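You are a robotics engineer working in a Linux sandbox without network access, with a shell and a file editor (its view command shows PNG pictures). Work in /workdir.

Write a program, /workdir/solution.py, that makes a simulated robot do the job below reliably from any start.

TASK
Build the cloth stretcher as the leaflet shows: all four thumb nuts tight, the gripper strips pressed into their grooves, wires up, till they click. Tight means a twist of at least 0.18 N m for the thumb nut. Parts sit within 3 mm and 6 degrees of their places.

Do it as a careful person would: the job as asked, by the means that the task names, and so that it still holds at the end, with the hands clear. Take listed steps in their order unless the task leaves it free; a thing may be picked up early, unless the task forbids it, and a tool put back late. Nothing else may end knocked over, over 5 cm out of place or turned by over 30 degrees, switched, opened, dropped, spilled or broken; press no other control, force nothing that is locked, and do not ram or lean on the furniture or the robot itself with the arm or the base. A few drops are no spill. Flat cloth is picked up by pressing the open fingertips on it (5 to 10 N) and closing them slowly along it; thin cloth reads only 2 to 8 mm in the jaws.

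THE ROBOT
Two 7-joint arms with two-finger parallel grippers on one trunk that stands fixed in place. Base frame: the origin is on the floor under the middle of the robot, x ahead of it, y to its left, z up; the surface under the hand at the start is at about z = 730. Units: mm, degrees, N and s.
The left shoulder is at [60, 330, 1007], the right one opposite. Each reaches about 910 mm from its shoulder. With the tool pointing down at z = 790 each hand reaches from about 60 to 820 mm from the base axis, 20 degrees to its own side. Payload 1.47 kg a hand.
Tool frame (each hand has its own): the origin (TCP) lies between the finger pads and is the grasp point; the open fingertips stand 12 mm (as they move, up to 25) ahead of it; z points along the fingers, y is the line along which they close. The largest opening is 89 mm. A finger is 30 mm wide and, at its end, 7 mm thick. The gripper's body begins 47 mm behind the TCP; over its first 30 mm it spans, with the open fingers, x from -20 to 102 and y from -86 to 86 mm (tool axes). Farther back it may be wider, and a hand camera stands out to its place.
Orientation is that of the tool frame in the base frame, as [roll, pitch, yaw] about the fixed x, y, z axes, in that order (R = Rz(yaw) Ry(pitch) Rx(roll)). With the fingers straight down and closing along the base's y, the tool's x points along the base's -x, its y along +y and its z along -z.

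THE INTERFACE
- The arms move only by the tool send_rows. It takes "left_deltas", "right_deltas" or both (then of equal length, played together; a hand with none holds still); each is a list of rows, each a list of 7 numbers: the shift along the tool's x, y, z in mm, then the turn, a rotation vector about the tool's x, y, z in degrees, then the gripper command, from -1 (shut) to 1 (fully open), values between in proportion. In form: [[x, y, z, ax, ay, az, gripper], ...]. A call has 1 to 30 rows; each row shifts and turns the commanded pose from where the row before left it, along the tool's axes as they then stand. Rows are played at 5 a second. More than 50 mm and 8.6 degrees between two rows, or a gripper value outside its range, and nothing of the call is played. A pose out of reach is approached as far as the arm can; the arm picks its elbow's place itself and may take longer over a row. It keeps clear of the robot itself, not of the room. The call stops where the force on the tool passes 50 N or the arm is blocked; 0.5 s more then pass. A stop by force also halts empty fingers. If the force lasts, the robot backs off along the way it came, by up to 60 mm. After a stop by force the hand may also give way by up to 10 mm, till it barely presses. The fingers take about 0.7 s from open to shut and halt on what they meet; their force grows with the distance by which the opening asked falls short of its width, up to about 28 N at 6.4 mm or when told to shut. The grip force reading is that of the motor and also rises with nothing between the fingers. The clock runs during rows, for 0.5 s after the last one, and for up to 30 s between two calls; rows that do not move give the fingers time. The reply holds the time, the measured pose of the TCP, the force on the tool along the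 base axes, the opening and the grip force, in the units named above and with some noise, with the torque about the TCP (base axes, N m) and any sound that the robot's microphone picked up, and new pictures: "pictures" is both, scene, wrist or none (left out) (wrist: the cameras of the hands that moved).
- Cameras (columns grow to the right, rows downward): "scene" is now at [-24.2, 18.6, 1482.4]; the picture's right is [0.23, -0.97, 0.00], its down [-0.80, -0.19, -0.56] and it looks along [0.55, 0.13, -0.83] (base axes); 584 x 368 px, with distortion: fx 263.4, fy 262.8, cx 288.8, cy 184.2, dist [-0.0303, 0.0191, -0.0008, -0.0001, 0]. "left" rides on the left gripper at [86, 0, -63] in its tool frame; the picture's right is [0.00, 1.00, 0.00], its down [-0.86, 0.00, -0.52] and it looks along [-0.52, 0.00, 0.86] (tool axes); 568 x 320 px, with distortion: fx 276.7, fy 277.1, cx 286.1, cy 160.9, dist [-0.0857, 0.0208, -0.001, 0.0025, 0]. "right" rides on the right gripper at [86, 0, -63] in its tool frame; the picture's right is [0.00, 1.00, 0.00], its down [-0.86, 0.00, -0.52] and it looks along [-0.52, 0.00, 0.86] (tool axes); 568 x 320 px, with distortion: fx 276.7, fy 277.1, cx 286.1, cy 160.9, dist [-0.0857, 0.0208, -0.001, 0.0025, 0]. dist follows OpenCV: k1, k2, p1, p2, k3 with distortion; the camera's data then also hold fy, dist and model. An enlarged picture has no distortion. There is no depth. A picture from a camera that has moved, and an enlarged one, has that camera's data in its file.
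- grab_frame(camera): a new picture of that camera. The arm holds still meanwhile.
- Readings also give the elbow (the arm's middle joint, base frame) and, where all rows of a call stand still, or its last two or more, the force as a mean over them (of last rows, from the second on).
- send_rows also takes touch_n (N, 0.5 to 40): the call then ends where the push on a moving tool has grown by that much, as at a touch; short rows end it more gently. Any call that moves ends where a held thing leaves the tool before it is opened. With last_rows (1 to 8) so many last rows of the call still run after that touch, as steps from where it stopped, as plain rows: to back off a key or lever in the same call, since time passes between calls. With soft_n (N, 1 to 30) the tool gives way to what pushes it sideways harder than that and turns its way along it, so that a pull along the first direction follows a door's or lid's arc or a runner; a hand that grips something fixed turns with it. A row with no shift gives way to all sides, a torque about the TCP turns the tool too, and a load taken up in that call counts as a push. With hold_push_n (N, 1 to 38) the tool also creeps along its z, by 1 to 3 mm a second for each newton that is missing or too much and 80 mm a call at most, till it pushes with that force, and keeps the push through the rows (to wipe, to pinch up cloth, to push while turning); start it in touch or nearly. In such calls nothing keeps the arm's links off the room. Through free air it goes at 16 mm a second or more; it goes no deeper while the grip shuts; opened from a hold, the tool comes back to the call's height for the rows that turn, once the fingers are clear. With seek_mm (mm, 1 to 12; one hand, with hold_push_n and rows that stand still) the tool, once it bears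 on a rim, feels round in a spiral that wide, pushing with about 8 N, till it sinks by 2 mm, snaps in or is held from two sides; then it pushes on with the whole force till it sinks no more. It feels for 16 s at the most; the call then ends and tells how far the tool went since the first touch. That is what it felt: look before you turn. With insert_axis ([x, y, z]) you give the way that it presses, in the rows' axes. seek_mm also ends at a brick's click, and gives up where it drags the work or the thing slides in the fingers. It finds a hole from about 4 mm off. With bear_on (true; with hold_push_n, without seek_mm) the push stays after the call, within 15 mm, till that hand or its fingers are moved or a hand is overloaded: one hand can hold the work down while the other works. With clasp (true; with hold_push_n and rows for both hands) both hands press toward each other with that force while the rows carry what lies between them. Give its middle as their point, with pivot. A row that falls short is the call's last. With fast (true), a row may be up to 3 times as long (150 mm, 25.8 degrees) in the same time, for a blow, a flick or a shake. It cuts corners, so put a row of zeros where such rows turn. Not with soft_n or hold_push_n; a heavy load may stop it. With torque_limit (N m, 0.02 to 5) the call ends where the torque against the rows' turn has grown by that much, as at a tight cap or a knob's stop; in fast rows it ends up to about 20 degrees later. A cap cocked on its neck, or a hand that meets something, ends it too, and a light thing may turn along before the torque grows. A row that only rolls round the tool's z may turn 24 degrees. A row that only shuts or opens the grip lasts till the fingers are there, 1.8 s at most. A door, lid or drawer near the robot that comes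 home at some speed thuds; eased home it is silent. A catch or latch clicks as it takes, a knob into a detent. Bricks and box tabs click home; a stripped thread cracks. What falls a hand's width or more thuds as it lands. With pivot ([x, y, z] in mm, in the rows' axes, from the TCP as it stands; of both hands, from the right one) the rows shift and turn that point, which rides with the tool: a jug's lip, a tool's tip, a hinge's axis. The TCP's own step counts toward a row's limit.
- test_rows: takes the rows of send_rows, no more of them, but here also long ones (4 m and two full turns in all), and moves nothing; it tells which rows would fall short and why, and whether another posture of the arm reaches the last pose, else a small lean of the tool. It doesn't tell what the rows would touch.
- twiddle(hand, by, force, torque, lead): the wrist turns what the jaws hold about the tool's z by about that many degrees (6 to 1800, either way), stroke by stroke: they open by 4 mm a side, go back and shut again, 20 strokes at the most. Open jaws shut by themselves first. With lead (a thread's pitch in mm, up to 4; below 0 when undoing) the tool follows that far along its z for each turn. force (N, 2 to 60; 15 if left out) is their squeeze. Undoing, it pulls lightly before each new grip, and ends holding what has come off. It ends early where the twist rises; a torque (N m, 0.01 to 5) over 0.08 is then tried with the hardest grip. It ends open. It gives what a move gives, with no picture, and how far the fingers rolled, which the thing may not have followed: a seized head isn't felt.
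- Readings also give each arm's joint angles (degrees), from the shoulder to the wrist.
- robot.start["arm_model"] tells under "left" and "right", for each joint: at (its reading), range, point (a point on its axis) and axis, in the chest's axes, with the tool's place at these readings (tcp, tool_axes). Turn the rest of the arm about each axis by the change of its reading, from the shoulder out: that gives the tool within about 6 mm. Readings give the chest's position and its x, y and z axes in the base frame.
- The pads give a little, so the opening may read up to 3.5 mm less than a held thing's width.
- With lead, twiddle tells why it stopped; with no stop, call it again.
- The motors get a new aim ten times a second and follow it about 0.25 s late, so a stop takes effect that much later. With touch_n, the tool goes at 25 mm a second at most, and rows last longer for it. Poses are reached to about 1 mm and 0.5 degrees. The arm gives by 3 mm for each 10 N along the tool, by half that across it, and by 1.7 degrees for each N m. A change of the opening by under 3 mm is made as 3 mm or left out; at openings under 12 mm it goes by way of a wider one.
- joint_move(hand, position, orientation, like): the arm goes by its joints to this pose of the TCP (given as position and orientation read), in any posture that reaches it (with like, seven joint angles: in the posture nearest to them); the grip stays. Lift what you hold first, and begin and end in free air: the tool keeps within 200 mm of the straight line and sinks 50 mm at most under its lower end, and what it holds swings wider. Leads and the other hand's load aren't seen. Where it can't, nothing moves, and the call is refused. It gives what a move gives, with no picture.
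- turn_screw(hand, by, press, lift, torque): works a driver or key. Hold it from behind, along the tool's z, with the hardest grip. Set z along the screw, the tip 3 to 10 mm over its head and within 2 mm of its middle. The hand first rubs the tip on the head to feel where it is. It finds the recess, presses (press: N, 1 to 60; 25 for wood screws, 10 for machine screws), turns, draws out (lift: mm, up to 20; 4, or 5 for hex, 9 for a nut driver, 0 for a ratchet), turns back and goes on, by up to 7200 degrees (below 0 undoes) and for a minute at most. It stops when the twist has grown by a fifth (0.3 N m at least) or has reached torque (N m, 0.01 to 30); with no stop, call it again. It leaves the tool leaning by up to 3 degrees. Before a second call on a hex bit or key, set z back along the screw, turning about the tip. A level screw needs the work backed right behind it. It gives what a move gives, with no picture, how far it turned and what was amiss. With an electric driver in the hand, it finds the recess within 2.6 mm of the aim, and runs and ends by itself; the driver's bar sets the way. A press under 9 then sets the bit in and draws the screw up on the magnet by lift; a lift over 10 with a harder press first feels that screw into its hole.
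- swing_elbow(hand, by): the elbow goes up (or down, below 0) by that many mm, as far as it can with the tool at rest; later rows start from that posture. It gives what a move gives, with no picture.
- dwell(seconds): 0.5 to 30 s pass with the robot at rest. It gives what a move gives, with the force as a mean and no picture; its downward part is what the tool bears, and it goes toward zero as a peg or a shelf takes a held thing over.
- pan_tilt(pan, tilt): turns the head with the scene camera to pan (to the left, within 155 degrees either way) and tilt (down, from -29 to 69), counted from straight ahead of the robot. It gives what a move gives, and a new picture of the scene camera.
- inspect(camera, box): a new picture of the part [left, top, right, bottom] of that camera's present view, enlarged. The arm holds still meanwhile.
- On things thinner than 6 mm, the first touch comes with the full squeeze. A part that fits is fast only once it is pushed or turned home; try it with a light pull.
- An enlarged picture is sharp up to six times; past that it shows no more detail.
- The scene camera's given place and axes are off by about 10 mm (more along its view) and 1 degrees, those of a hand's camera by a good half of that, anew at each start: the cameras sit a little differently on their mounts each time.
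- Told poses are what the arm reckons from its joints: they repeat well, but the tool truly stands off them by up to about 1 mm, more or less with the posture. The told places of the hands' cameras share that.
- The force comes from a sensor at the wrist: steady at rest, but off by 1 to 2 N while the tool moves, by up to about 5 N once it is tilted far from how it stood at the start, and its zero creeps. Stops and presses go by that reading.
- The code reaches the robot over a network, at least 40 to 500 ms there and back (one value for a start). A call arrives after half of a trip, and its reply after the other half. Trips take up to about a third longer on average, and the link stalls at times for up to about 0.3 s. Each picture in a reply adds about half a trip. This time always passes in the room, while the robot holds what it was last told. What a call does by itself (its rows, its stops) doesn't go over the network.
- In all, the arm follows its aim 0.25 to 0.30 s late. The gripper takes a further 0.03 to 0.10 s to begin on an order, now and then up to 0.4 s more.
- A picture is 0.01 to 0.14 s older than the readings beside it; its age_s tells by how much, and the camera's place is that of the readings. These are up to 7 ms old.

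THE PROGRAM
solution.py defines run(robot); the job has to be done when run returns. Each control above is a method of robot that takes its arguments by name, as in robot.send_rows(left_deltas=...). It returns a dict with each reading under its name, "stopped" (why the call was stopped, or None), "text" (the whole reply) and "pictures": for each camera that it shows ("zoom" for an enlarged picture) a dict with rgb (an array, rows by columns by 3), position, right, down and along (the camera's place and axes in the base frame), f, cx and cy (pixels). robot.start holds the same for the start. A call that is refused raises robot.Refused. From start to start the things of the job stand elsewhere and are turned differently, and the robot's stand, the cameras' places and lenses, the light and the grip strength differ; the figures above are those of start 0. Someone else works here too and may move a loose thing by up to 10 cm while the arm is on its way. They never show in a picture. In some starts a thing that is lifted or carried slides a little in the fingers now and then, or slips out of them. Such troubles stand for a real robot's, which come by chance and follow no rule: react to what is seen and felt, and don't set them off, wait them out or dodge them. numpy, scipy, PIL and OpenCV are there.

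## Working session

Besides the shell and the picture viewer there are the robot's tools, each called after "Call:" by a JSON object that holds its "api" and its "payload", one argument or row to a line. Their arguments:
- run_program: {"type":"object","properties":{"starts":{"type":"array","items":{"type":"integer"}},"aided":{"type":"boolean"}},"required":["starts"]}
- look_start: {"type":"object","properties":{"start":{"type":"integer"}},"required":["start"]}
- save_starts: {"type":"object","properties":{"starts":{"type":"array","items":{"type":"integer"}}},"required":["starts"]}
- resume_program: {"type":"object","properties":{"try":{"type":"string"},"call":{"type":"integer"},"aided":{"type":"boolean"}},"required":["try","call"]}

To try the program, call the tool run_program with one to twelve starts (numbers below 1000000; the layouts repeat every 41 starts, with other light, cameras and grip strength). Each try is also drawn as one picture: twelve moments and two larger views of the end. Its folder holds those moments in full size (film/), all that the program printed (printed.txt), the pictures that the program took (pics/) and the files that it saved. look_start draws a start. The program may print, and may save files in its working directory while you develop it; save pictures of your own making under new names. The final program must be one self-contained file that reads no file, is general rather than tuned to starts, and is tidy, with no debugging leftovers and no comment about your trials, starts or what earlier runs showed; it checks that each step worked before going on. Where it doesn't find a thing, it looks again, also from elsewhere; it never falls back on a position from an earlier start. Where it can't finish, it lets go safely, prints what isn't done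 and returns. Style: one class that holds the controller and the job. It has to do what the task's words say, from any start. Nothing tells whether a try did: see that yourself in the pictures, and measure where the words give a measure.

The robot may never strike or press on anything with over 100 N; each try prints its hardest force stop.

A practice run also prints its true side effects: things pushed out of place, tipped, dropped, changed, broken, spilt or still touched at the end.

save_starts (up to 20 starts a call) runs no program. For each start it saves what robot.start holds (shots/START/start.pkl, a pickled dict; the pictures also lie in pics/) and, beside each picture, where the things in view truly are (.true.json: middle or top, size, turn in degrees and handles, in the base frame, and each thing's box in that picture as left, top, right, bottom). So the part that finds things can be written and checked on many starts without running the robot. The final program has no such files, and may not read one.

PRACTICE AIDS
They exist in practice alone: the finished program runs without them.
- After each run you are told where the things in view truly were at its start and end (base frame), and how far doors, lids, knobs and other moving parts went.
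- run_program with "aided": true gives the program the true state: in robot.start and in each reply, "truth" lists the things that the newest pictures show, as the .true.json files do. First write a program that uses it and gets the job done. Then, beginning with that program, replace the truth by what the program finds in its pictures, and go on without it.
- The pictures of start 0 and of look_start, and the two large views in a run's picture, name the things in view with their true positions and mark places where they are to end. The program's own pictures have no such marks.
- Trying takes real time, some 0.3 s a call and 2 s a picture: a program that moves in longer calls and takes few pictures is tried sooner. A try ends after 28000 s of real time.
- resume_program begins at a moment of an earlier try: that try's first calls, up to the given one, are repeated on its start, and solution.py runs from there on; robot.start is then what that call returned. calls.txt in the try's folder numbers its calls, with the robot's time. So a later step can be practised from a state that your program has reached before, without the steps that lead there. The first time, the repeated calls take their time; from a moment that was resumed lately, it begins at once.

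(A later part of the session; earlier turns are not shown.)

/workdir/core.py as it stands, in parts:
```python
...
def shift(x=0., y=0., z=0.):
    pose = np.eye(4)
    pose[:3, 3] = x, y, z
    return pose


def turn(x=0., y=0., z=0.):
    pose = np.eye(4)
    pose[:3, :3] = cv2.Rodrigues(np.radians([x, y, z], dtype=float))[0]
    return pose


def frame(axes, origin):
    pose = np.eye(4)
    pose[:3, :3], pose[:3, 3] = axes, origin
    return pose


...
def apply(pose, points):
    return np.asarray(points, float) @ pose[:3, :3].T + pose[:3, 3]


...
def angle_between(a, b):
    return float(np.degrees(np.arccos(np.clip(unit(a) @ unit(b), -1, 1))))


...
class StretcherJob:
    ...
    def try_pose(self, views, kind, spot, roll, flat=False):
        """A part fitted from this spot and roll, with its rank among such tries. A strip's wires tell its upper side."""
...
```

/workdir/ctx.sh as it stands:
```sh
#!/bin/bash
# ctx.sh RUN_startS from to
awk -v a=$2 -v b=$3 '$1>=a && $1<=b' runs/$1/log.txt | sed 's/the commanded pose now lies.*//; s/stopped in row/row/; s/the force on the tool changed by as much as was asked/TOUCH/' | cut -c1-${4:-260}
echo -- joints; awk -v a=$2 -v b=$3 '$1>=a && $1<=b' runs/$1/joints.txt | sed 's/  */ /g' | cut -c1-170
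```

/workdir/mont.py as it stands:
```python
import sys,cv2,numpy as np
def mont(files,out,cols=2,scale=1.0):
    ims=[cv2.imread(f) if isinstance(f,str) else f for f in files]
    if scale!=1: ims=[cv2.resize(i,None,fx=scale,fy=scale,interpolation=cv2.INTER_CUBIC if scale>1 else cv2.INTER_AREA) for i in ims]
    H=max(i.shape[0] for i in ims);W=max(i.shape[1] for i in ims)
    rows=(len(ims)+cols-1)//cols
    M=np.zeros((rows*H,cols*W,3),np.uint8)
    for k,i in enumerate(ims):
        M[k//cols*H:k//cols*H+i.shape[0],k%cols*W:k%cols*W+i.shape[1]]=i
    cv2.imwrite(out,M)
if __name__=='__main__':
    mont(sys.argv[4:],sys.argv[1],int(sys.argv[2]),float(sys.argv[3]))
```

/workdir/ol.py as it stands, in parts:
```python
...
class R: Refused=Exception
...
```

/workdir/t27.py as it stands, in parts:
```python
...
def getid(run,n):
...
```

```bash
cd /workdir && cat ol.py | head -40; cat > t48.py <<'E'
"""nut: collar up against collar down on all logged close looks"""
from t27 import *
def one(a):
    run,n,pose,sh,tilt=a
    try: j,V,rough=getid(run,n)
    except Exception as e: return None
    old=shift(*pose[:3])@turn(*pose[3:]);mid=apply(old,SHAPES['nut'].middle)
    out=[]
    for roll in(0,180):
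        p=j.try_pose(V,'nut',Spot(frame(j.mat.pose[:3,:3],mid)),roll)
        out+=[p.rank,p.fit.share,p.likeness,p.fit.count,angle_between(p.pose[:3,2],UP)]
    return run,n,tilt,sh,*out
if __name__=='__main__':
    cv2.setNumThreads(1);A=[]
    for d in sorted(glob.glob('runs/03[3-8]_*')):
        seen=[]
        if not os.path.exists(d+'/log.txt'): continue
        for l in open(d+'/log.txt'):
            m=re.match(r'(\d+) t\d+ identify \{kind=(nut) pose=\[([^\]]*)\].*share=(\S+).*tilt (\S+)',l)
            if m and float(m[4])>.6 and (float(m[5])<3 or float(m[5])>177) and os.path.exists(f'{d}/st/{int(m[1]):04d}_id.pkl'):
                q=np.array(m[3].split(),float);A.append((d[5:],int(m[1]),q,float(m[4]),float(m[5])))
    print(len(A),flush=True)
    with mp.Pool(2) as P: R=[r for r in P.imap(one,A) if r]
    pickle.dump((A,R),open('/tmp/nuts.pkl','wb'))
    R.sort(key=lambda r:r[4]-r[9])
    print(np.percentile([r[4]-r[9] for r in R],[5,10,25,50,75,95]))
    for r in R[:45]: print(r[0][:3]+'_'+r[0][9:]+':%d'%r[1],'tilt %.0f sh %.2f | down rk %.2f sh %.2f lk %.2f n%d a%.0f | up rk %.2f sh %.2f lk %.2f n%d a%.0f'%r[2:])
E
export OMP_NUM_THREADS=1 OPENBLAS_NUM_THREADS=1; time python t48.py
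```

```text
"""offline helpers for st/*.pkl"""
import sys,glob,pickle
sys.path.insert(0,'/workdir')
from devjob import *
class R: Refused=Exception
def load(f):
    d=f.rsplit('/st/',1)[0]
    st,V,_=pickle.load(open(f,'rb'))
    fs=sorted(glob.glob(d+'/st/*stock.pkl'))
    r=R();r.start=pickle.load(open(fs[0],'rb'))[2] if fs else pickle.load(open('/workdir/shots/0/start.pkl','rb'))
    j=StretcherJob(r);vars(j).update(st);j.note=lambda*a:print(*[fmt(x) for x in a])
    for p in j.parts+[j.mat]: p.shape=SHAPES[p.kind]
    for x in j.fixtures:
        if x.boxes.shape==LEAFLET.shape and np.allclose(x.boxes,LEAFLET): x.boxes=LEAFLET
    for v in V:
        if not hasattr(v,'limbs'): v.limbs=[]
    return j,V
def crop(j,v,parts,point,half=14,size=420):
    cam=j.camera_of(v);c=project(v.picture,apply(inverse(cam),point[None]))[0]
    sc=v.picture['f']/apply(inverse(cam),point)[2];k=size/(2*half*sc)
    M=np.array([[k,0,size/2-k*c[0]],[0,k,size/2-k*c[1]]])
    im=cv2.warpAffine(np.ascontiguousarray(v.picture['rgb'][...,::-1]),M,(size,size),flags=cv2.INTER_CUBIC)
    im=(255*(im/255.)**.7).astype(np.uint8)
    for p in parts:
        P,_,cam=j.visible(v,p,j.bystanders(parts))
        for u in project(v.picture,apply(inverse(cam),P)):
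            u=M@np.r_[u,1];cv2.circle(im,tuple(int(a) for a in u*16),24,(0,0,255) if p.carrier in HANDS else(0,255,0),-1,cv2.LINE_AA,4)
    return im
def sheet(ims,cols,out):
    while len(ims)%cols: ims.append(0*ims[0])
    cv2.imwrite(out,np.vstack([np.hstack(ims[i:i+cols]) for i in range(0,len(ims),cols)]))
def settool(j,h,T):
    j.reading[h+'_position']=T[:3,3].tolist();j.reading[h+'_orientation']=Rotation.from_matrix(T[:3,:3]).as_euler('xyz',degrees=True).tolist()
220
[-0.05  0.31  0.38  0.44  0.48  0.54]
034_49:718 tilt 180 sh 0.96 | down rk 1.60 sh 0.83 lk 1.55 n177 a2 | up rk 1.73 sh 0.96 lk 1.55 n240 a179
034_42:502 tilt 180 sh 0.94 | down rk 1.57 sh 0.85 lk 1.44 n151 a2 | up rk 1.68 sh 0.93 lk 1.50 n215 a179
034_60:871 tilt 180 sh 0.96 | down rk 1.61 sh 0.83 lk 1.55 n168 a8 | up rk 1.71 sh 0.95 lk 1.53 n215 a178
034_42:634 tilt 180 sh 0.92 | down rk 1.59 sh 0.85 lk 1.49 n151 a3 | up rk 1.70 sh 0.94 lk 1.51 n215 a179
034_41:404 tilt 180 sh 0.97 | down rk 1.65 sh 0.90 lk 1.48 n165 a5 | up rk 1.74 sh 0.97 lk 1.54 n215 a179
034_42:658 tilt 180 sh 0.96 | down rk 1.63 sh 0.88 lk 1.49 n151 a3 | up rk 1.72 sh 0.97 lk 1.50 n215 a179
034_42:743 tilt 180 sh 0.94 | down rk 1.65 sh 0.89 lk 1.51 n151 a3 | up rk 1.74 sh 0.97 lk 1.52 n215 a179
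038_90:957 tilt 180 sh 0.96 | down rk 1.66 sh 0.89 lk 1.54 n177 a1 | up rk 1.74 sh 0.96 lk 1.55 n231 a179
034_60:846 tilt 180 sh 0.95 | down rk 1.67 sh 0.89 lk 1.57 n150 a2 | up rk 1.75 sh 0.97 lk 1.54 n215 a179
034_60:842 tilt 180 sh 0.93 | down rk 1.67 sh 0.88 lk 1.58 n154 a3 | up rk 1.73 sh 0.95 lk 1.57 n215 a179
034_56:453 tilt 180 sh 0.96 | down rk 1.70 sh 0.89 lk 1.62 n150 a2 | up rk 1.75 sh 0.97 lk 1.56 n215 a179
034_60:867 tilt 180 sh 0.95 | down rk 1.68 sh 0.88 lk 1.61 n150 a1 | up rk 1.73 sh 0.95 lk 1.56 n215 a179
038_64:385 tilt 180 sh 0.95 | down rk 1.68 sh 0.91 lk 1.54 n150 a2 | up rk 1.71 sh 0.96 lk 1.49 n215 a179
038_90:528 tilt 0 sh 0.88 | down rk 1.57 sh 0.86 lk 1.41 n150 a2 | up rk 1.59 sh 0.93 lk 1.31 n215 a179
038_90:935 tilt 2 sh 0.94 | down rk 0.00 sh 0.44 lk 0.48 n25 a5 | up rk 0.00 sh 0.68 lk 0.50 n31 a172
034_49:757 tilt 180 sh 0.89 | down rk 1.61 sh 0.85 lk 1.50 n158 a4 | up rk 1.59 sh 0.85 lk 1.48 n215 a178
035_21:48 tilt 0 sh 0.85 | down rk 1.46 sh 0.85 lk 1.21 n169 a1 | up rk 1.23 sh 0.75 lk 0.97 n227 a174
035_21:556 tilt 0 sh 0.85 | down rk 1.43 sh 0.84 lk 1.18 n171 a3 | up rk 1.20 sh 0.72 lk 0.97 n228 a173
038_24:393 tilt 0 sh 0.82 | down rk 1.53 sh 0.79 lk 1.48 n156 a5 | up rk 1.29 sh 0.68 lk 1.23 n227 a174
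038_90:400 tilt 0 sh 0.91 | down rk 1.68 sh 0.93 lk 1.49 n150 a3 | up rk 1.39 sh 0.74 lk 1.30 n224 a175
035_29:557 tilt 0 sh 0.95 | down rk 1.74 sh 0.94 lk 1.59 n151 a2 | up rk 1.43 sh 0.77 lk 1.32 n224 a176
038_24:547 tilt 0 sh 0.87 | down rk 1.55 sh 0.84 lk 1.42 n149 a2 | up rk 1.24 sh 0.69 lk 1.11 n225 a177
034_51:160 tilt 0 sh 0.84 | down rk 1.50 sh 0.83 lk 1.33 n152 a5 | up rk 1.18 sh 0.65 lk 1.06 n223 a175
035_22:537 tilt 0 sh 0.94 | down rk 1.63 sh 0.89 lk 1.50 n152 a2 | up rk 1.32 sh 0.76 lk 1.20 n215 a178
033_0:62 tilt 0 sh 0.96 | down rk 1.72 sh 0.96 lk 1.53 n151 a2 | up rk 1.41 sh 0.78 lk 1.31 n215 a178
035_24:392 tilt 0 sh 0.85 | down rk 1.57 sh 0.83 lk 1.49 n163 a7 | up rk 1.26 sh 0.64 lk 1.23 n231 a169
035_22:417 tilt 0 sh 0.93 | down rk 1.69 sh 0.93 lk 1.52 n149 a2 | up rk 1.36 sh 0.75 lk 1.27 n215 a178
034_55:497 tilt 0 sh 0.94 | down rk 1.66 sh 0.95 lk 1.42 n161 a5 | up rk 1.33 sh 0.73 lk 1.21 n228 a174
035_24:531 tilt 0 sh 0.85 | down rk 1.55 sh 0.85 lk 1.41 n151 a2 | up rk 1.23 sh 0.67 lk 1.11 n224 a177
034_58:168 tilt 0 sh 0.91 | down rk 1.72 sh 0.95 lk 1.54 n150 a2 | up rk 1.39 sh 0.77 lk 1.29 n215 a178
035_27:560 tilt 0 sh 0.95 | down rk 1.71 sh 0.95 lk 1.53 n151 a2 | up rk 1.38 sh 0.73 lk 1.30 n215 a178
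038_28:513 tilt 0 sh 0.92 | down rk 1.58 sh 0.92 lk 1.32 n151 a2 | up rk 1.25 sh 0.76 lk 1.09 n214 a177
034_51:377 tilt 0 sh 0.86 | down rk 1.51 sh 0.84 lk 1.34 n151 a4 | up rk 1.18 sh 0.64 lk 1.07 n224 a175
035_27:375 tilt 0 sh 0.93 | down rk 1.67 sh 0.93 lk 1.49 n150 a2 | up rk 1.34 sh 0.75 lk 1.21 n215 a178
038_90:1014 tilt 0 sh 0.96 | down rk 1.75 sh 0.94 lk 1.62 n168 a1 | up rk 1.41 sh 0.78 lk 1.33 n231 a179
038_26:481 tilt 0 sh 0.93 | down rk 1.61 sh 0.90 lk 1.42 n151 a3 | up rk 1.27 sh 0.72 lk 1.09 n214 a177
033_0:71 tilt 0 sh 0.94 | down rk 1.71 sh 0.94 lk 1.54 n150 a1 | up rk 1.37 sh 0.73 lk 1.29 n215 a178
038_24:114 tilt 0 sh 0.95 | down rk 1.77 sh 0.96 lk 1.63 n171 a3 | up rk 1.43 sh 0.75 lk 1.37 n230 a174
038_90:751 tilt 0 sh 0.81 | down rk 1.59 sh 0.91 lk 1.36 n150 a2 | up rk 1.25 sh 0.74 lk 1.10 n214 a177
034_42:682 tilt 0 sh 0.89 | down rk 1.45 sh 0.81 lk 1.28 n152 a2 | up rk 1.11 sh 0.59 lk 1.04 n228 a172
035_21:457 tilt 0 sh 0.96 | down rk 1.68 sh 0.96 lk 1.43 n162 a2 | up rk 1.33 sh 0.71 lk 1.23 n223 a176
038_24:83 tilt 0 sh 0.95 | down rk 1.76 sh 0.96 lk 1.60 n150 a2 | up rk 1.41 sh 0.76 lk 1.32 n215 a177
038_24:500 tilt 0 sh 0.96 | down rk 1.71 sh 0.95 lk 1.53 n152 a2 | up rk 1.36 sh 0.73 lk 1.28 n215 a176
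035_29:576 tilt 0 sh 0.96 | down rk 1.64 sh 0.96 lk 1.36 n152 a2 | up rk 1.29 sh 0.73 lk 1.12 n215 a176
035_26:504 tilt 0 sh 0.87 | down rk 1.60 sh 0.90 lk 1.40 n151 a3 | up rk 1.24 sh 0.70 lk 1.09 n223 a175
real	0m14.008s
user	0m22.645s
sys	0m2.514s
```

```bash
cd /workdir && sed -n 210,302p src/30_find.py; grep -n "PRESS\|pressed\|confirm\|TROUBLE\|stock\|identify\|seated\|take \|put_down\|heard" runs/038_start24/log.txt | awk -F: '$2+0>=760' | cut -d: -f2- | cut -c1-230 | head -60
```

```text
    def find_parts(self, views, kinds, middle, span, remembered=()):
        """Adds the loose parts that the views show, as many of each kind as are missing. Remembered ones go before doubtful ones."""
        for kind in kinds:
            missing = len(PLACES[kind]) - sum(part.kind == kind for part in self.parts)
            solids = [(self.pose_of(part), part.shape.solid) for part in self.parts if part.carrier not in HANDS]
            spots = self.sightings(views, kind, middle, span, missing + (10 if kind in ('strip', 'cheek') else 4), solids + self.leaflet())
            spots += [Spot(self.mat.pose @ shift(0, y)) for y in STANDS if kind == 'cheek']
            found = self.candidates(views, kind, spots, (0, 90, 25, -25) if kind == 'strip' else (0,))
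            aloft = (self.identify(views, kind, spot) for spot in self.triangulate(views, kind, middle, span, missing + 4))
            found += itertools.islice((part for part in aloft if part.fit.share > .68 and part.score > .6), missing)
            found = [part for part in found if self.noted(self.mirages, kind, part.pose) < (2 if views[0].camera in HANDS else 1)
                     and part.score > .45 and self.on_table(apply(part.pose, [part.shape.middle]))]
            for part in sorted(found + [part for part in remembered if part.kind == kind], key=self.doubt):
                if missing and gap(placed((part.pose, part.shape.solid)), placed(*solids)) > -5:
                    part.examined |= any(other.kind == kind and apart(other.pose, part.pose)[0] < 8 for other in remembered)
                    self.parts.append(part)
                    solids.append((part.pose, part.shape.solid))
                    missing -= 1

    @staticmethod
    def doubt(part):
        """Above 0 for a find that needs a closer look. A nut has few edges, so its colour match counts too."""
        return 0 if part.examined else .8 - part.score + (.65 - part.match) * (part.kind == 'nut')

    @staticmethod
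    def noted(notes, kind, pose):
        """How many of the notes (kind, point) are about this kind of part at this spot."""
        return sum(other == kind and norm(pose[:2, 3] - point[:2]) < 15 for other, point in notes)

    def find_clutter(self, views):
        """Small things of a strong colour that do not belong to the kit, as something to keep clear of."""
        cells = np.dstack(np.meshgrid(np.arange(-200, 380, 3.), np.arange(-760, 620, 3.))) + self.mat.pose[:2, 3]
        masked = [(self.pose_of(part), part.shape.bulk + [[-6], [6]]) for part in self.parts if part.carrier not in HANDS]
        vivid = self.overhead(views, 'vivid', cells, 20, masked + [(f.pose, f.boxes) for f in self.fixtures])
        _, _, stats, middles = cv2.connectedComponentsWithStats((vivid > .5).astype(np.uint8))
        return [Record(pose=shift(*cells[int(row), int(column)], self.table), boxes=boxes((-22, 22, -22, 22, 0, 46)))
                for (_, _, width, height, area), (column, row) in zip(stats, middles) if area > 35 and 6 < min(width, height) <= max(width, height) < 24]

    def find_seated(self, views):
        """Counts in the parts of the present step that left the fingers over their places and show in them."""
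        for kind in [kind for kind in PLACES if self.open_places(kind)][:1]:
            for place in self.open_places(kind):
                part = self.new_part(kind, place @ shift(z=4 if kind == 'nut' else 0))
                part.carrier, part.place, part.sure = 'base', place, True
                if self.noted(self.releases, kind, self.pose_of(part)) and self.noted(self.misfits, kind, self.pose_of(part)) < 2:
                    near = self.showing(views, self.pose_of(part)[:3, 3], part.shape.size[0] / 2)
                    result = self.fit(near, [part], [(part, (.5, .5, 2 if kind == 'nut' else .5, .2, .2, .2))], (2.5, 1.6, 1))[0]
                    self.note('seated?', kind, result, self.tint(near, part))
                    if result.share > .7 and self.tint(near, part) > .5:
                        self.parts.append(part)

    def take_stock(self, wide, views):
        """Finds the leaflet, clutter and all loose parts in pictures from the head, and checks the doubtful ones from near by."""
        remembered = [part for part in self.loose() if part.examined and self.noted(self.mirages, part.kind, part.pose) < 2]
        for part in remembered:
            part.sure = False
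        self.parts = [part for part in self.parts if part is self.base or part.carrier]
        self.fixtures = [Record(pose=self.mat.pose, boxes=np.r_[self.mat.shape.solid, CHEEK_STANDS])]
        self.fixtures += filter(None, [self.find_leaflet(wide)])
        self.find_seated(views)
        region = self.mat.pose[:2, 3] + (80, -50), (300, 630)
        self.find_parts(views, self.unseen(), *region, remembered)
        self.fixtures += self.find_clutter(views)
        for _ in range(2):
            doubtful = [part for part in self.loose() if not part.examined and self.doubt(part) > 0]
            self.verify(doubtful)
            self.find_parts(views, self.unseen() if doubtful else (), *region)
        self.verify([part for part in self.loose() if not part.examined and self.doubt(part) > 0])
        self.sweep()

    def wires(self, views, part, roll):
        """The share of one long face of a strip that shows the wires' pitch, or None if no view shows that face."""
        def ripple(pitch):
            power = sum(cv2.blur(light * wave(2 * np.pi * face[..., 0] / pitch), (40, 1)) ** 2 for wave in (np.sin, np.cos))
            return np.sqrt(cv2.blur(power, (1, 10)) + 1e-8)

        pose, shares = part.pose @ shift(*part.shape.middle) @ turn(x=roll), []
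        face = np.dstack(np.meshgrid(np.arange(-69, 69, .3), np.arange(-7.2, 7.2, .3), 8))
        for view in views:
            camera = self.camera_of(view)
            if unit(camera[:3, 3] - pose[:3, 3]) @ pose[:3, 2] > .2:
                pixels = project(view.picture, apply(inverse(camera) @ pose, face))
                light = np.log(sample(view.picture['rgb'][..., 1].astype(np.float32), pixels) + 10)
                light, shown = light - cv2.blur(light, (8, 1)), within(view.picture, pixels)
                if shown.mean() > .25:
                    shares.append(ramp(2 * ripple(WIRE_PITCH) / (ripple(.7 * WIRE_PITCH) + ripple(1.66 * WIRE_PITCH)), 1.3, 2.2)[shown].mean())
        return float(np.mean(shares)) if shares else None

    def level(self, part):
        """Lays a nearly level part flat if it cannot be leaning on the mat's edge; tells whether it did."""
        middle, axis = apply(part.pose, part.shape.middle), abs(part.pose[2, :3]).argmax()
        up = part.pose[:3, axis] * np.sign(part.pose[2, axis])
        clear = gap(placed((part.pose, part.shape.bulk)), placed((self.mat.pose, self.mat.shape.solid))) > 1
778 t1758 confirm {share=0.89 count=236} [[1.18 1.04 2.36] [1.18 0.95 3.25]]
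778 t1758 PRESS
783 t1765 confirm {share=0.79 count=196} [[1.11 0.91 1.95] [1.11 0.57 2.21]]
791 t1778  > send_rows {} heard: snap
791 t1778 pressed snap [-2.6 -5. 22.5 -0.13 0.05 0.01] [ 0.07 0.31 -0.31]
796 t1782 confirm {share=0.70 count=208} [[ 1.09 2.59 -0.99] [ 1.08 3.73 0.67]]
796 t1782 TROUBLE the strip does not sit in its place
809 t1790 seated? strip {share=0.66 count=120} 0.95
809 t1790 stock 2.68 st[ 525 -335]0.94 st[404 90]0.82e 3
813 t1800 identify {kind=strip pose=[406.04  88.96 829.1    0.15  -3.13  88.51] tint=0.96} {share=0.92 count=164} tilt 2.83
813 t1800 take strip left {tool=[  -0.     -0.     31.89   -0.   -180.     -0.  ] cost=0.00} 30.00 0.51 [0. 0. 0.]
819 t1826  > send_rows {'touch_n': 15} heard: pop
821 t1828 put_down left [ 351.26 -133.69  737.48    0.01    0.01   89.64]
832 t1847 identify {kind=strip pose=[ 525.19 -335.72  737.67    0.     -0.    116.98] tint=1.00} {share=0.91 count=203} tilt 0.00
832 t1847 take strip right {tool=[  -0.     -0.     31.89   -0.   -180.     -0.  ] cost=0.00} 30.00 0.40 [0. 0. 0.]
961 t2090 TROUBLE the strip does not go into its place
965 t2096 put_down right [ 476.26 -134.48  737.45    0.01    0.01   89.64]
984 t2114 seated? strip {share=0.35 count=126} 0.48
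984 t2114 stock 2.99 st[ 476 -134]0.97e st[ 351 -133]0.93e 3
988 t2124 identify {kind=strip pose=[ 476.46 -134.31  737.74    0.     -0.     89.73] tint=1.00} {share=0.85 count=175} tilt 0.00
988 t2124 take strip left {tool=[ -0.    -0.    31.89   0.   180.     0.  ] cost=0.00} 30.00 0.58 [0. 0. 0.]
1015 t2162 confirm {share=0.99 count=206} [[-0.43 -0.24 1.37] [-0.43 -0.45 1.26]]
1015 t2162 PRESS
1019 t2168 confirm {share=0.99 count=92} [[-0.82 -0.32 1.39] [-0.82 -0.57 1. ]]
1027 t2182  > send_rows {} heard: snap
1027 t2182 pressed snap [-6.5 2.1 25.3 0.08 0.22 0. ] [0.01 0.05 0.17]
1031 t2185 confirm {share=0.92 count=123} [[-0.66 -0.25 0.77] [-0.66 -0.55 1.42]]
1035 t2191 identify {kind=strip pose=[ 350.33 -134.31  737.06   -0.      0.     89.95] tint=1.00} {share=0.93 count=181} tilt 0.00
1035 t2191 take strip left {tool=[ -0.    -0.    31.89   0.   180.     0.  ] cost=0.00} 30.00 0.41 [0. 0. 0.]
1058 t2219 confirm {share=0.84 count=238} [[ 0.29 0.45 1.42] [ 0.28 0.18 -0.38]]
1058 t2219 PRESS
1063 t2226 confirm {share=0.87 count=129} [[ 0.26 0.11 1.37] [ 0.25 0.05 -0.67]]
1070 t2237  > send_rows {} heard: snap
1070 t2237 pressed snap [-2.9 4.4 22.3 0.19 0.07 0.05] [-0.22 -0.14 -0.16]
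1075 t2241 confirm {share=0.89 count=162} [[ 0.66 0.7 1.11] [ 0.65 -0.29 -0.33]]
```

```bash
cd /workdir && ./ctx.sh 038_start24 760 797 330 | head -30;  ./ctx.sh 038_start24 833 880 330 | head -20; R=runs/038_start24/ov; ls $R | awk -F_ '$1>=770 && $1<=850' | tr '\n' ' '
```

```text
761 t1732  > send_rows {'touch_n': 4} row 7 (right hand): TOUCH; 
761 t1732 insert 0 4.84 [[1.08 0.63 3.83] [1.06 0.97 5.86]] [[0.62 0.62] [0.62 0.91]] [ 0.4 0.1 0.3 0.03 0. -0.02] aim
764 t1732 sight {share=0.89 count=220} part [-0. 0.09 0.14 0.02 -0.05 0.06] base [-0.37 -0.28 -0.1 ] ends [[1.09 0.14 3.93] [1.08 0.6 5.96]] tilt 0.00 0.00 sh 1.00 1.00 0.85 0.82 0.93 0.95 0.92 0.95 0.00 0.90 0.00 0.86 0.00 0.72
766 t1736  > send_rows {'touch_n': 7} row 4 (right hand): TOUCH; 
766 t1736 insert 1 5.36 [[ 1.16 -0.3 5.08] [ 1.16 0.65 5.64]] [[0.58 0.53] [0.58 0.93]] [-0.1 -0.6 1.5 0.08 0.01 0.02] push
769 t1736 sight {share=0.94 count=221} part [ 0.08 0.05 -0.22 -0.02 0.32 0.04] base [ 0.21 0.11 -0.02] ends [[ 1.07 -0.08 4.85] [ 1.06 0.82 6.24]] tilt 0.00 0.00 sh 1.00 1.00 0.90 0.84 0.88 0.92 0.91 0.95 0.00 0.87 1.00 0.87 0.00 0.78
770 t1753  > send_rows {'hold_push_n': 8, 'seek_mm': 3, 'insert_axis': [-0.0017453283658983086, 0.00174532570761188, 0.9999969538288951]} the right tool went since the first touch: [-0.4, -6.1, -3.6] | row 5 (right hand): it sank and bears again, or is held from two sides; the commanded pose is now the measured one
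770 t1753 insert 2 1.75 [[-4.82 0.49 1.91] [-4.82 0.65 1.59]] [[0.59 0.5 ] [0.59 0.96]] [-0.4 -2.7 1.7 -0.15 -0.01 0.16] feel
773 t1753 sight {share=0.92 count=172} part [-0.01 -0.09 0.11 -0.03 0.16 -0.08] base [ 0.15 -3.51 0.42] ends [[-0.63 1.08 1.94] [-0.63 0.39 2.08]] tilt 0.00 0.00 sh 1.00 0.98 0.85 0.94 1.00 0.95 0.95 0.91 0.00 0.92 0.00 0.87 0.00 0.85
778 t1758 sight {share=0.89 count=236} part [-1. 1.18 2.81 0.36 -0.44 -0.04] base [0.01 0.13 0.02] ends [[1.18 1.04 2.36] [1.18 0.95 3.25]] tilt 0.00 0.00 sh 0.96 0.91 0.88 0.88 0.98 0.93 0.90 0.98 0.00 0.86 0.79 0.87 0.00 0.91 0.90
778 t1758 confirm {share=0.89 count=236} [[1.18 1.04 2.36] [1.18 0.95 3.25]]
778 t1758 PRESS
783 t1765 sight {share=0.79 count=196} part [ 0.26 -0.07 -0.73 -0.25 0.1 -0.1 ] base [-0.41 0.33 0.08] ends [[1.11 0.91 1.95] [1.11 0.57 2.21]] tilt 0.00 0.00 sh 0.84 0.93 0.65 0.83 1.00 0.77 0.91 0.85 0.00 0.83 0.87 0.65 0.11 0.95 0.78
783 t1765 confirm {share=0.79 count=196} [[1.11 0.91 1.95] [1.11 0.57 2.21]]
785 t1769  > send_rows {'touch_n': 4} row 6 (right hand): TOUCH; 
791 t1778  > send_rows {} heard: snap
791 t1778 pressed snap [-2.6 -5. 22.5 -0.13 0.05 0.01] [ 0.07 0.31 -0.31]
796 t1782 sight {share=0.70 count=208} part [-2.42 -0.02 -2.24 0.57 -0.23 0.61] base [ 0.23 0.01 -0.01] ends [[ 1.09 2.59 -0.99] [ 1.08 3.73 0.67]] tilt 0.00 0.00 sh 0.85 0.91 0.69 0.78 1.00 0.76 0.85 0.88 0.00 0.78 0.82 0.69 0.18 0.91 0.70
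796 t1782 confirm {share=0.70 count=208} [[ 1.09 2.59 -0.99] [ 1.08 3.73 0.67]]
796 t1782 TROUBLE the strip does not sit in its place
-- joints
779 left [-54.8 -29. -0.1 135.2 -0.3 74. 0.4] 1289.0 [ 330. 55. 1019.5 0. 0. -0. ] 1 [ 0.96 -0. ]
780 right [ 6.3 26.7 50.9 104.6 -23.4 60.3 -21.9] 1254.2 [544.44 50.32 897.68 -0.08 0.12 38.02] 84 [ 0.83 -0. ]
793 right [ 6.6 26.5 50.4 104.5 -23.1 60.2 -22.7] 1254.1 [544.38 50.34 898.21 0.01 0.13 38.08] 83 [0.84 0. ]
834 t1849 seize {share=0.72 count=78} 0.97
839 t1856 feel {share=0.77 count=62} moved [ 0.02 -0.05 -0.12 -0.01 -0.05 0.03]
839 t1856 taken w 15.10
841 t1864 watch [474.64 -14.56 969.9 -27.76 13.88 56.76]
844 t1864 sight {share=0.78 count=262} part [-0.27 -0.01 0.59 0.01 -0.61 0.07] base [-4.73 -0.53 -0.24] ends [[ 0.54 2.8 15.89] [ 0.54 3.55 16.59]] tilt 0.00 0.00 sh 0.92 0.26 0.60 0.72 0.93 0.43 0.63 0.50 0.00 0.47 0.91 0.38 0.00 0.72
847 t1870  > send_rows {'touch_n': 4} row 4 (right hand): TOUCH; 
847 t1870 insert 0 14.34 [[-0.48 0.31 14.85] [-0.49 1.05 13.84]] [[-0.71 -0.69] [-0.71 -0.63]] [-0.4 -0.6 1.7 -0.13 -0.07 -0.01] aim
850 t1870 sight {share=0.91 count=260} part [ 0.22 -0.05 -0.16 0.02 0.18 -0.01] base [ 0.43 -0.52 0.03] ends [[-1.25 -0.03 15.6 ] [-1.25 0.67 14.14]] tilt 0.00 0.00 sh 0.93 0.32 0.62 0.76 1.00 0.38 0.60 0.44 0.00 0.48 0.94 0.39 0.00 0.76
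852 t1875  > send_rows {'touch_n': 7} row 5 (right hand): TOUCH; 
852 t1875 insert 1 14.87 [[-1.15 0.34 15.6 ] [-1.16 0.8 14.14]] [[-0.89 -0.96] [-0.89 -0.85]] [-0.3 -0.5 1.7 -0.1 -0.04 -0.02] push
855 t1875 sight {share=0.91 count=260} part [-0.05 0.01 0.25 0.01 -0.04 0.02] base [ 0.13 -0.04 0.03] ends [[-1.2 0.33 15.59] [-1.21 0.67 14.23]] tilt 0.00 0.00 sh 0.94 0.32 0.62 0.71 0.92 0.40 0.65 0.44 0.00 0.48 0.88 0.37 0.00 0.77
856 t1894  > send_rows {'hold_push_n': 8, 'seek_mm': 3, 'insert_axis': [-0.01745240643728351, -0.001745062543934509, 0.9998461723016524]} the right tool went since the first touch: [-1.6, -0.5, -4.0]
856 t1894 insert 2 10.53 [[-1.16 -2.42 11.45] [-1.18 -2.28 9.61]] [[-0.96 -1.09] [-0.96 -0.93]] [ -2.5 -10.9 11.2 -0.14 -0.11 0.04] feel
859 t1894 sight {share=0.75 count=244} part [ 0.7 -0.4 -3.11 0.26 0.98 -0.11] base [ 0.03 0.96 -0.07] ends [[-0.67 -2.83 15.92] [-0.73 -2.31 11.66]] tilt 0.00 0.00 sh 0.93 0.28 0.52 0.68 0.77 0.39 0.66 0.45 0.00 0.41 0.80 0.39 0.00 0.83
862 t1900  > send_rows {'touch_n': 4} row 3 (right hand): TOUCH; 
862 t1900 insert 3 14.55 [[-0.7 -2.37 15.58] [-0.72 -2.31 13.52]] [[-1.03 -1.07] [-1.03 -0.87]] [-1.3 -5.2 4.4 -0.02 0.13 -0.01] aim
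865 t1900 sight {share=0.66 count=244} part [ 0.16 -0.72 -0.17 0.19 0.09 -0.52] base [-0.31 -0.11 -0.08] ends [[-0.8 -3.51 15.74] [-0.83 -2.01 13.4 ]] tilt 0.00 0.00 sh 0.92 0.30 0.58 0.69 1.00 0.38 0.61 0.46 0.00 0.45 0.96 0.42 0.00 0.74
867 t1905  > send_rows {'touch_n': 7} row 5 (right hand): TOUCH; 
867 t1905 insert 4 13.86 [[-0.83 -3.73 15.14] [-0.87 -1.96 12.58]] [[-1.07 -0.82] [-1.07 -0.67]] [ 0. -2.7 2.3 0.04 -0.03 -0.02] push
870 t1905 sight {share=0.69 count=242} part [ 0.02 -0.04 0.08 -0.34 0.46 -0.04] base [0.17 0.17 0.04] ends [[-0.76 -3.98 15.57] [-0.82 -2.18 11.92]] tilt 0.00 0.00 sh 0.89 0.30 0.56 0.66 0.86 0.42 0.62 0.46 0.00 0.45 0.96 0.38 0.00 0.66
0773_sight_0.jpg 0773_sight_1.jpg 0773_sight_2.jpg 0778_sight_0.jpg 0778_sight_1.jpg 0778_sight_2.jpg 0783_sight_0.jpg 0783_sight_1.jpg 0783_sight_2.jpg 0796_sight_0.jpg 0796_sight_1.jpg 0796_sight_2.jpg 0809_stock_0.jpg 0809_stock_1.jpg 0809_stock_2.jpg 0809_stock_3.jpg 0809_stock_4.jpg 0809_stock_5.jpg 0809_stock_6.jpg 0809_stock_7.jpg 0813_id_0.jpg 0813_id_1.jpg 0821_feel_0.jpg 0823_feel_0.jpg 0832_id_0.jpg 0832_id_1.jpg 0839_feel_0.jpg 0844_sight_0.jpg 0844_sight_1.jpg 0844_sight_2.jpg 0850_sight_0.jpg 0850_sight_1.jpg 0850_sight_2.jpg 
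```

```bash
cd /workdir && R=runs/038_start24/ov && python mont.py /tmp/a.png 3 1 $R/0796_sight_0.jpg $R/0796_sight_1.jpg $R/0796_sight_2.jpg $R/0850_sight_0.jpg $R/0850_sight_1.jpg $R/0850_sight_2.jpg $R/0844_sight_0.jpg $R/0844_sight_1.jpg $R/0844_sight_2.jpg; ./ctx.sh 038_start24 813 832 250 | head -20; ./ctx.sh 038_start24 900 985 250 | grep -v "^-- joints" | grep "sight\|stock" | cut -c1-250
```

```text
813 t1800 identify {kind=strip pose=[406.04  88.96 829.1    0.15  -3.13  88.51] tint=0.96} {share=0.92 count=164} tilt 2.83
813 t1800 ASIDE strip
813 t1800 way_down cpu 0.27
813 t1800 take strip left {tool=[  -0.     -0.     31.89   -0.   -180.     -0.  ] cost=0.00} 30.00 0.51 [0. 0. 0.]
815 t1818 seize {share=0.99 count=70} 0.99
819 t1826  > send_rows {'touch_n': 15} heard: pop
821 t1828 feel {share=0.75 count=72} moved [-1.65 0.23 0.2 0.08 1.34 0.09]
821 t1828 taken w 16.40
821 t1828 put_down left [ 351.26 -133.69  737.48    0.01    0.01   89.64]
823 t1831 feel {share=0.72 count=72} moved [-0.01 0.09 0.04 0.02 0. -0.01]
825 t1834  > send_rows {'touch_n': 3} row 5 (left hand): TOUCH; 
827 t1837 aside True
827 t1837 room cpu 16.80
827 t1837 ADD strip cpu 265.14 real 2077.26
832 t1847 identify {kind=strip pose=[ 525.19 -335.72  737.67    0.     -0.    116.98] tint=1.00} {share=0.91 count=203} tilt 0.00
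832 t1847 take strip right {tool=[  -0.     -0.     31.89   -0.   -180.     -0.  ] cost=0.00} 30.00 0.40 [0. 0. 0.]
-- joints
814 left [-25.5 -12.1 60.3 132. 9.4 54.1 -62.5] 1299.0 [421.08 -35.43 915.88 2.81 -0.37 -56.05] 53 [0.8 0.05]
822 left [ 16.1 41.1 48.4 105.8 -39.2 52.4 -6.7] 1205.0 [549.74 -57.97 789.7 0.64 1.18 -32.3 ] 122 [0.69 0.01]
828 left [-66.4 -29.6 9.4 135.2 4.9 74.2 -4.6] 1287.0 [ 330. 55. 1019.5 0. 0. -0. ] 28 [ 0.96 -0. ]
900 t1968 sight {share=0.66 count=242} part [ 0.22 0.97 -1.22 0.11 -0.61 -0.7 ] base [3.45 0.21 0.02] ends [[-0.59 -8.13 15.47] [-0.61 -6.45 13.8 ]] tilt 0.00 0.00 sh 0.88 0.19 0.60 0.38 0.40 0.56 0.66 0.61 0.00 0.54 0.50 0.36 0.00 0.60
904 t1987 sight {share=0.66 count=244} part [-0.11 0.62 -0.06 0.38 0.72 -0.58] base [-2.56 -3.11 -0.22] ends [[-0.6 -7.06 16.37] [-0.65 -7.08 12.75]] tilt 0.00 0.00 sh 0.83 0.20 0.62 0.43 0.34 0.46 0.66 0.59 0.00 0.55 0.57 0.40 0.00 0.70
910 t1994 sight {share=0.66 count=242} part [ 0.14 -0.08 1.22 0.41 -0.18 0.02] base [-0.33 1.16 -0.32] ends [[ 0.14 -7.43 14.54] [ 0.11 -5.63 12.24]] tilt 0.00 0.00 sh 0.93 0.20 0.61 0.42 0.31 0.50 0.66 0.54 0.00 0.57 0.52 0.36 0.00 0.78
915 t2000 sight {share=0.67 count=243} part [ 0.35 -0.14 -1.2 -0.07 0.34 0.07] base [ 0.29 0.11 -0.04] ends [[-0.08 -7.65 16.32] [-0.14 -5.07 13.01]] tilt 0.00 0.00 sh 0.87 0.23 0.60 0.41 0.21 0.52 0.65 0.60 0.00 0.60 0.53 0.39 0.00 0.71
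919 t2019 sight {share=0.65 count=245} part [-0.51 0.19 -0.08 -0. 0.33 0.62] base [-3.33 -0.22 0.46] ends [[-0.47 -5.13 16.01] [-0.57 -1.7 11.94]] tilt 0.00 0.00 sh 0.83 0.22 0.43 0.71 0.95 0.43 0.61 0.55 0.00 0.47 0.93 0.34 0.00 0.66
925 t2026 sight {share=0.70 count=244} part [-0.17 0.06 0.45 -0.12 0.01 0.04] base [ 0.32 0.22 -0.01] ends [[-0.11 -3.62 15.37] [-0.15 -1.99 12.39]] tilt 0.00 0.00 sh 0.94 0.24 0.65 0.67 1.00 0.41 0.66 0.42 0.00 0.47 0.92 0.40 0.00 0.71
930 t2031 sight {share=0.70 count=247} part [ 0.36 -0.04 -0.53 -0.36 0.3 -0.41] base [ 0.14 -0.01 -0.05] ends [[-0.18 -4.02 15.8 ] [-0.26 -1.47 11.94]] tilt 0.00 0.00 sh 0.94 0.32 0.63 0.67 1.00 0.42 0.63 0.47 0.00 0.50 0.96 0.35 0.00 0.70
934 t2045 sight {share=0.67 count=240} part [ 0. -0.56 -0.47 -0.12 -0.15 0.79] base [-1.96 -1.27 0.28] ends [[ 0.14 -6.47 15.79] [ 0.02 -1.55 12.69]] tilt 0.00 0.00 sh 0.81 0.27 0.55 0.69 1.00 0.39 0.61 0.57 0.00 0.47 0.92 0.39 0.00 0.59
940 t2052 sight {share=0.80 count=241} part [-0.83 0.25 1.78 0.08 -0.85 0.09] base [0.18 0.39 0.1 ] ends [[ 0.15 -1.38 14.2 ] [ 0.14 -1.46 13.17]] tilt 0.00 0.00 sh 0.91 0.25 0.54 0.61 0.68 0.36 0.64 0.46 0.00 0.50 0.73 0.42 0.00 0.62
945 t2057 sight {share=0.77 count=241} part [-0.09 0.02 0.21 0. -0.02 0.09] base [-0.06 0. -0.04] ends [[ 0.29 -1.04 14.7 ] [ 0.28 -0.97 12.97]] tilt 0.00 0.00 sh 0.91 0.35 0.54 0.55 0.43 0.33 0.61 0.40 0.00 0.48 0.36 0.40 0.00 0.63
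949 t2075 sight {share=0.84 count=244} part [-0.13 1.34 -0.35 0.68 -0.32 0.32] base [ 1.05 -1.82 0.63] ends [[3.74 4.14 6.86] [3.73 2.6 5.58]] tilt 0.00 0.00 sh 0.94 0.95 0.70 0.80 0.73 0.98 0.95 0.98 0.00 0.86 0.95 0.69 0.00 0.84
953 t2079 sight {share=0.87 count=248} part [-0.15 0.24 0.33 0.04 -0.24 -0.14] base [0.24 0.12 0.04] ends [[ 4.02 3.64 16.16] [ 4.01 2.34 15.43]] tilt 0.00 0.00 sh 0.94 0.95 0.83 0.77 0.88 0.93 0.93 0.95 0.00 0.92 0.83 0.75 0.00 0.91
959 t2086 sight {share=0.83 count=247} part [ 0.04 0.19 -0.14 0.02 -0.04 -0.08] base [ 0.11 -0.47 -0.1 ] ends [[ 0.25 -0.71 5.75] [ 0.23 0.38 4.05]] tilt 0.00 0.00 sh 0.90 0.95 0.86 0.78 0.56 0.90 0.88 0.96 0.00 0.87 1.00 0.88 0.00 0.83
984 t2114 stock 2.99 st[ 476 -134]0.97e st[ 351 -133]0.93e 3
```

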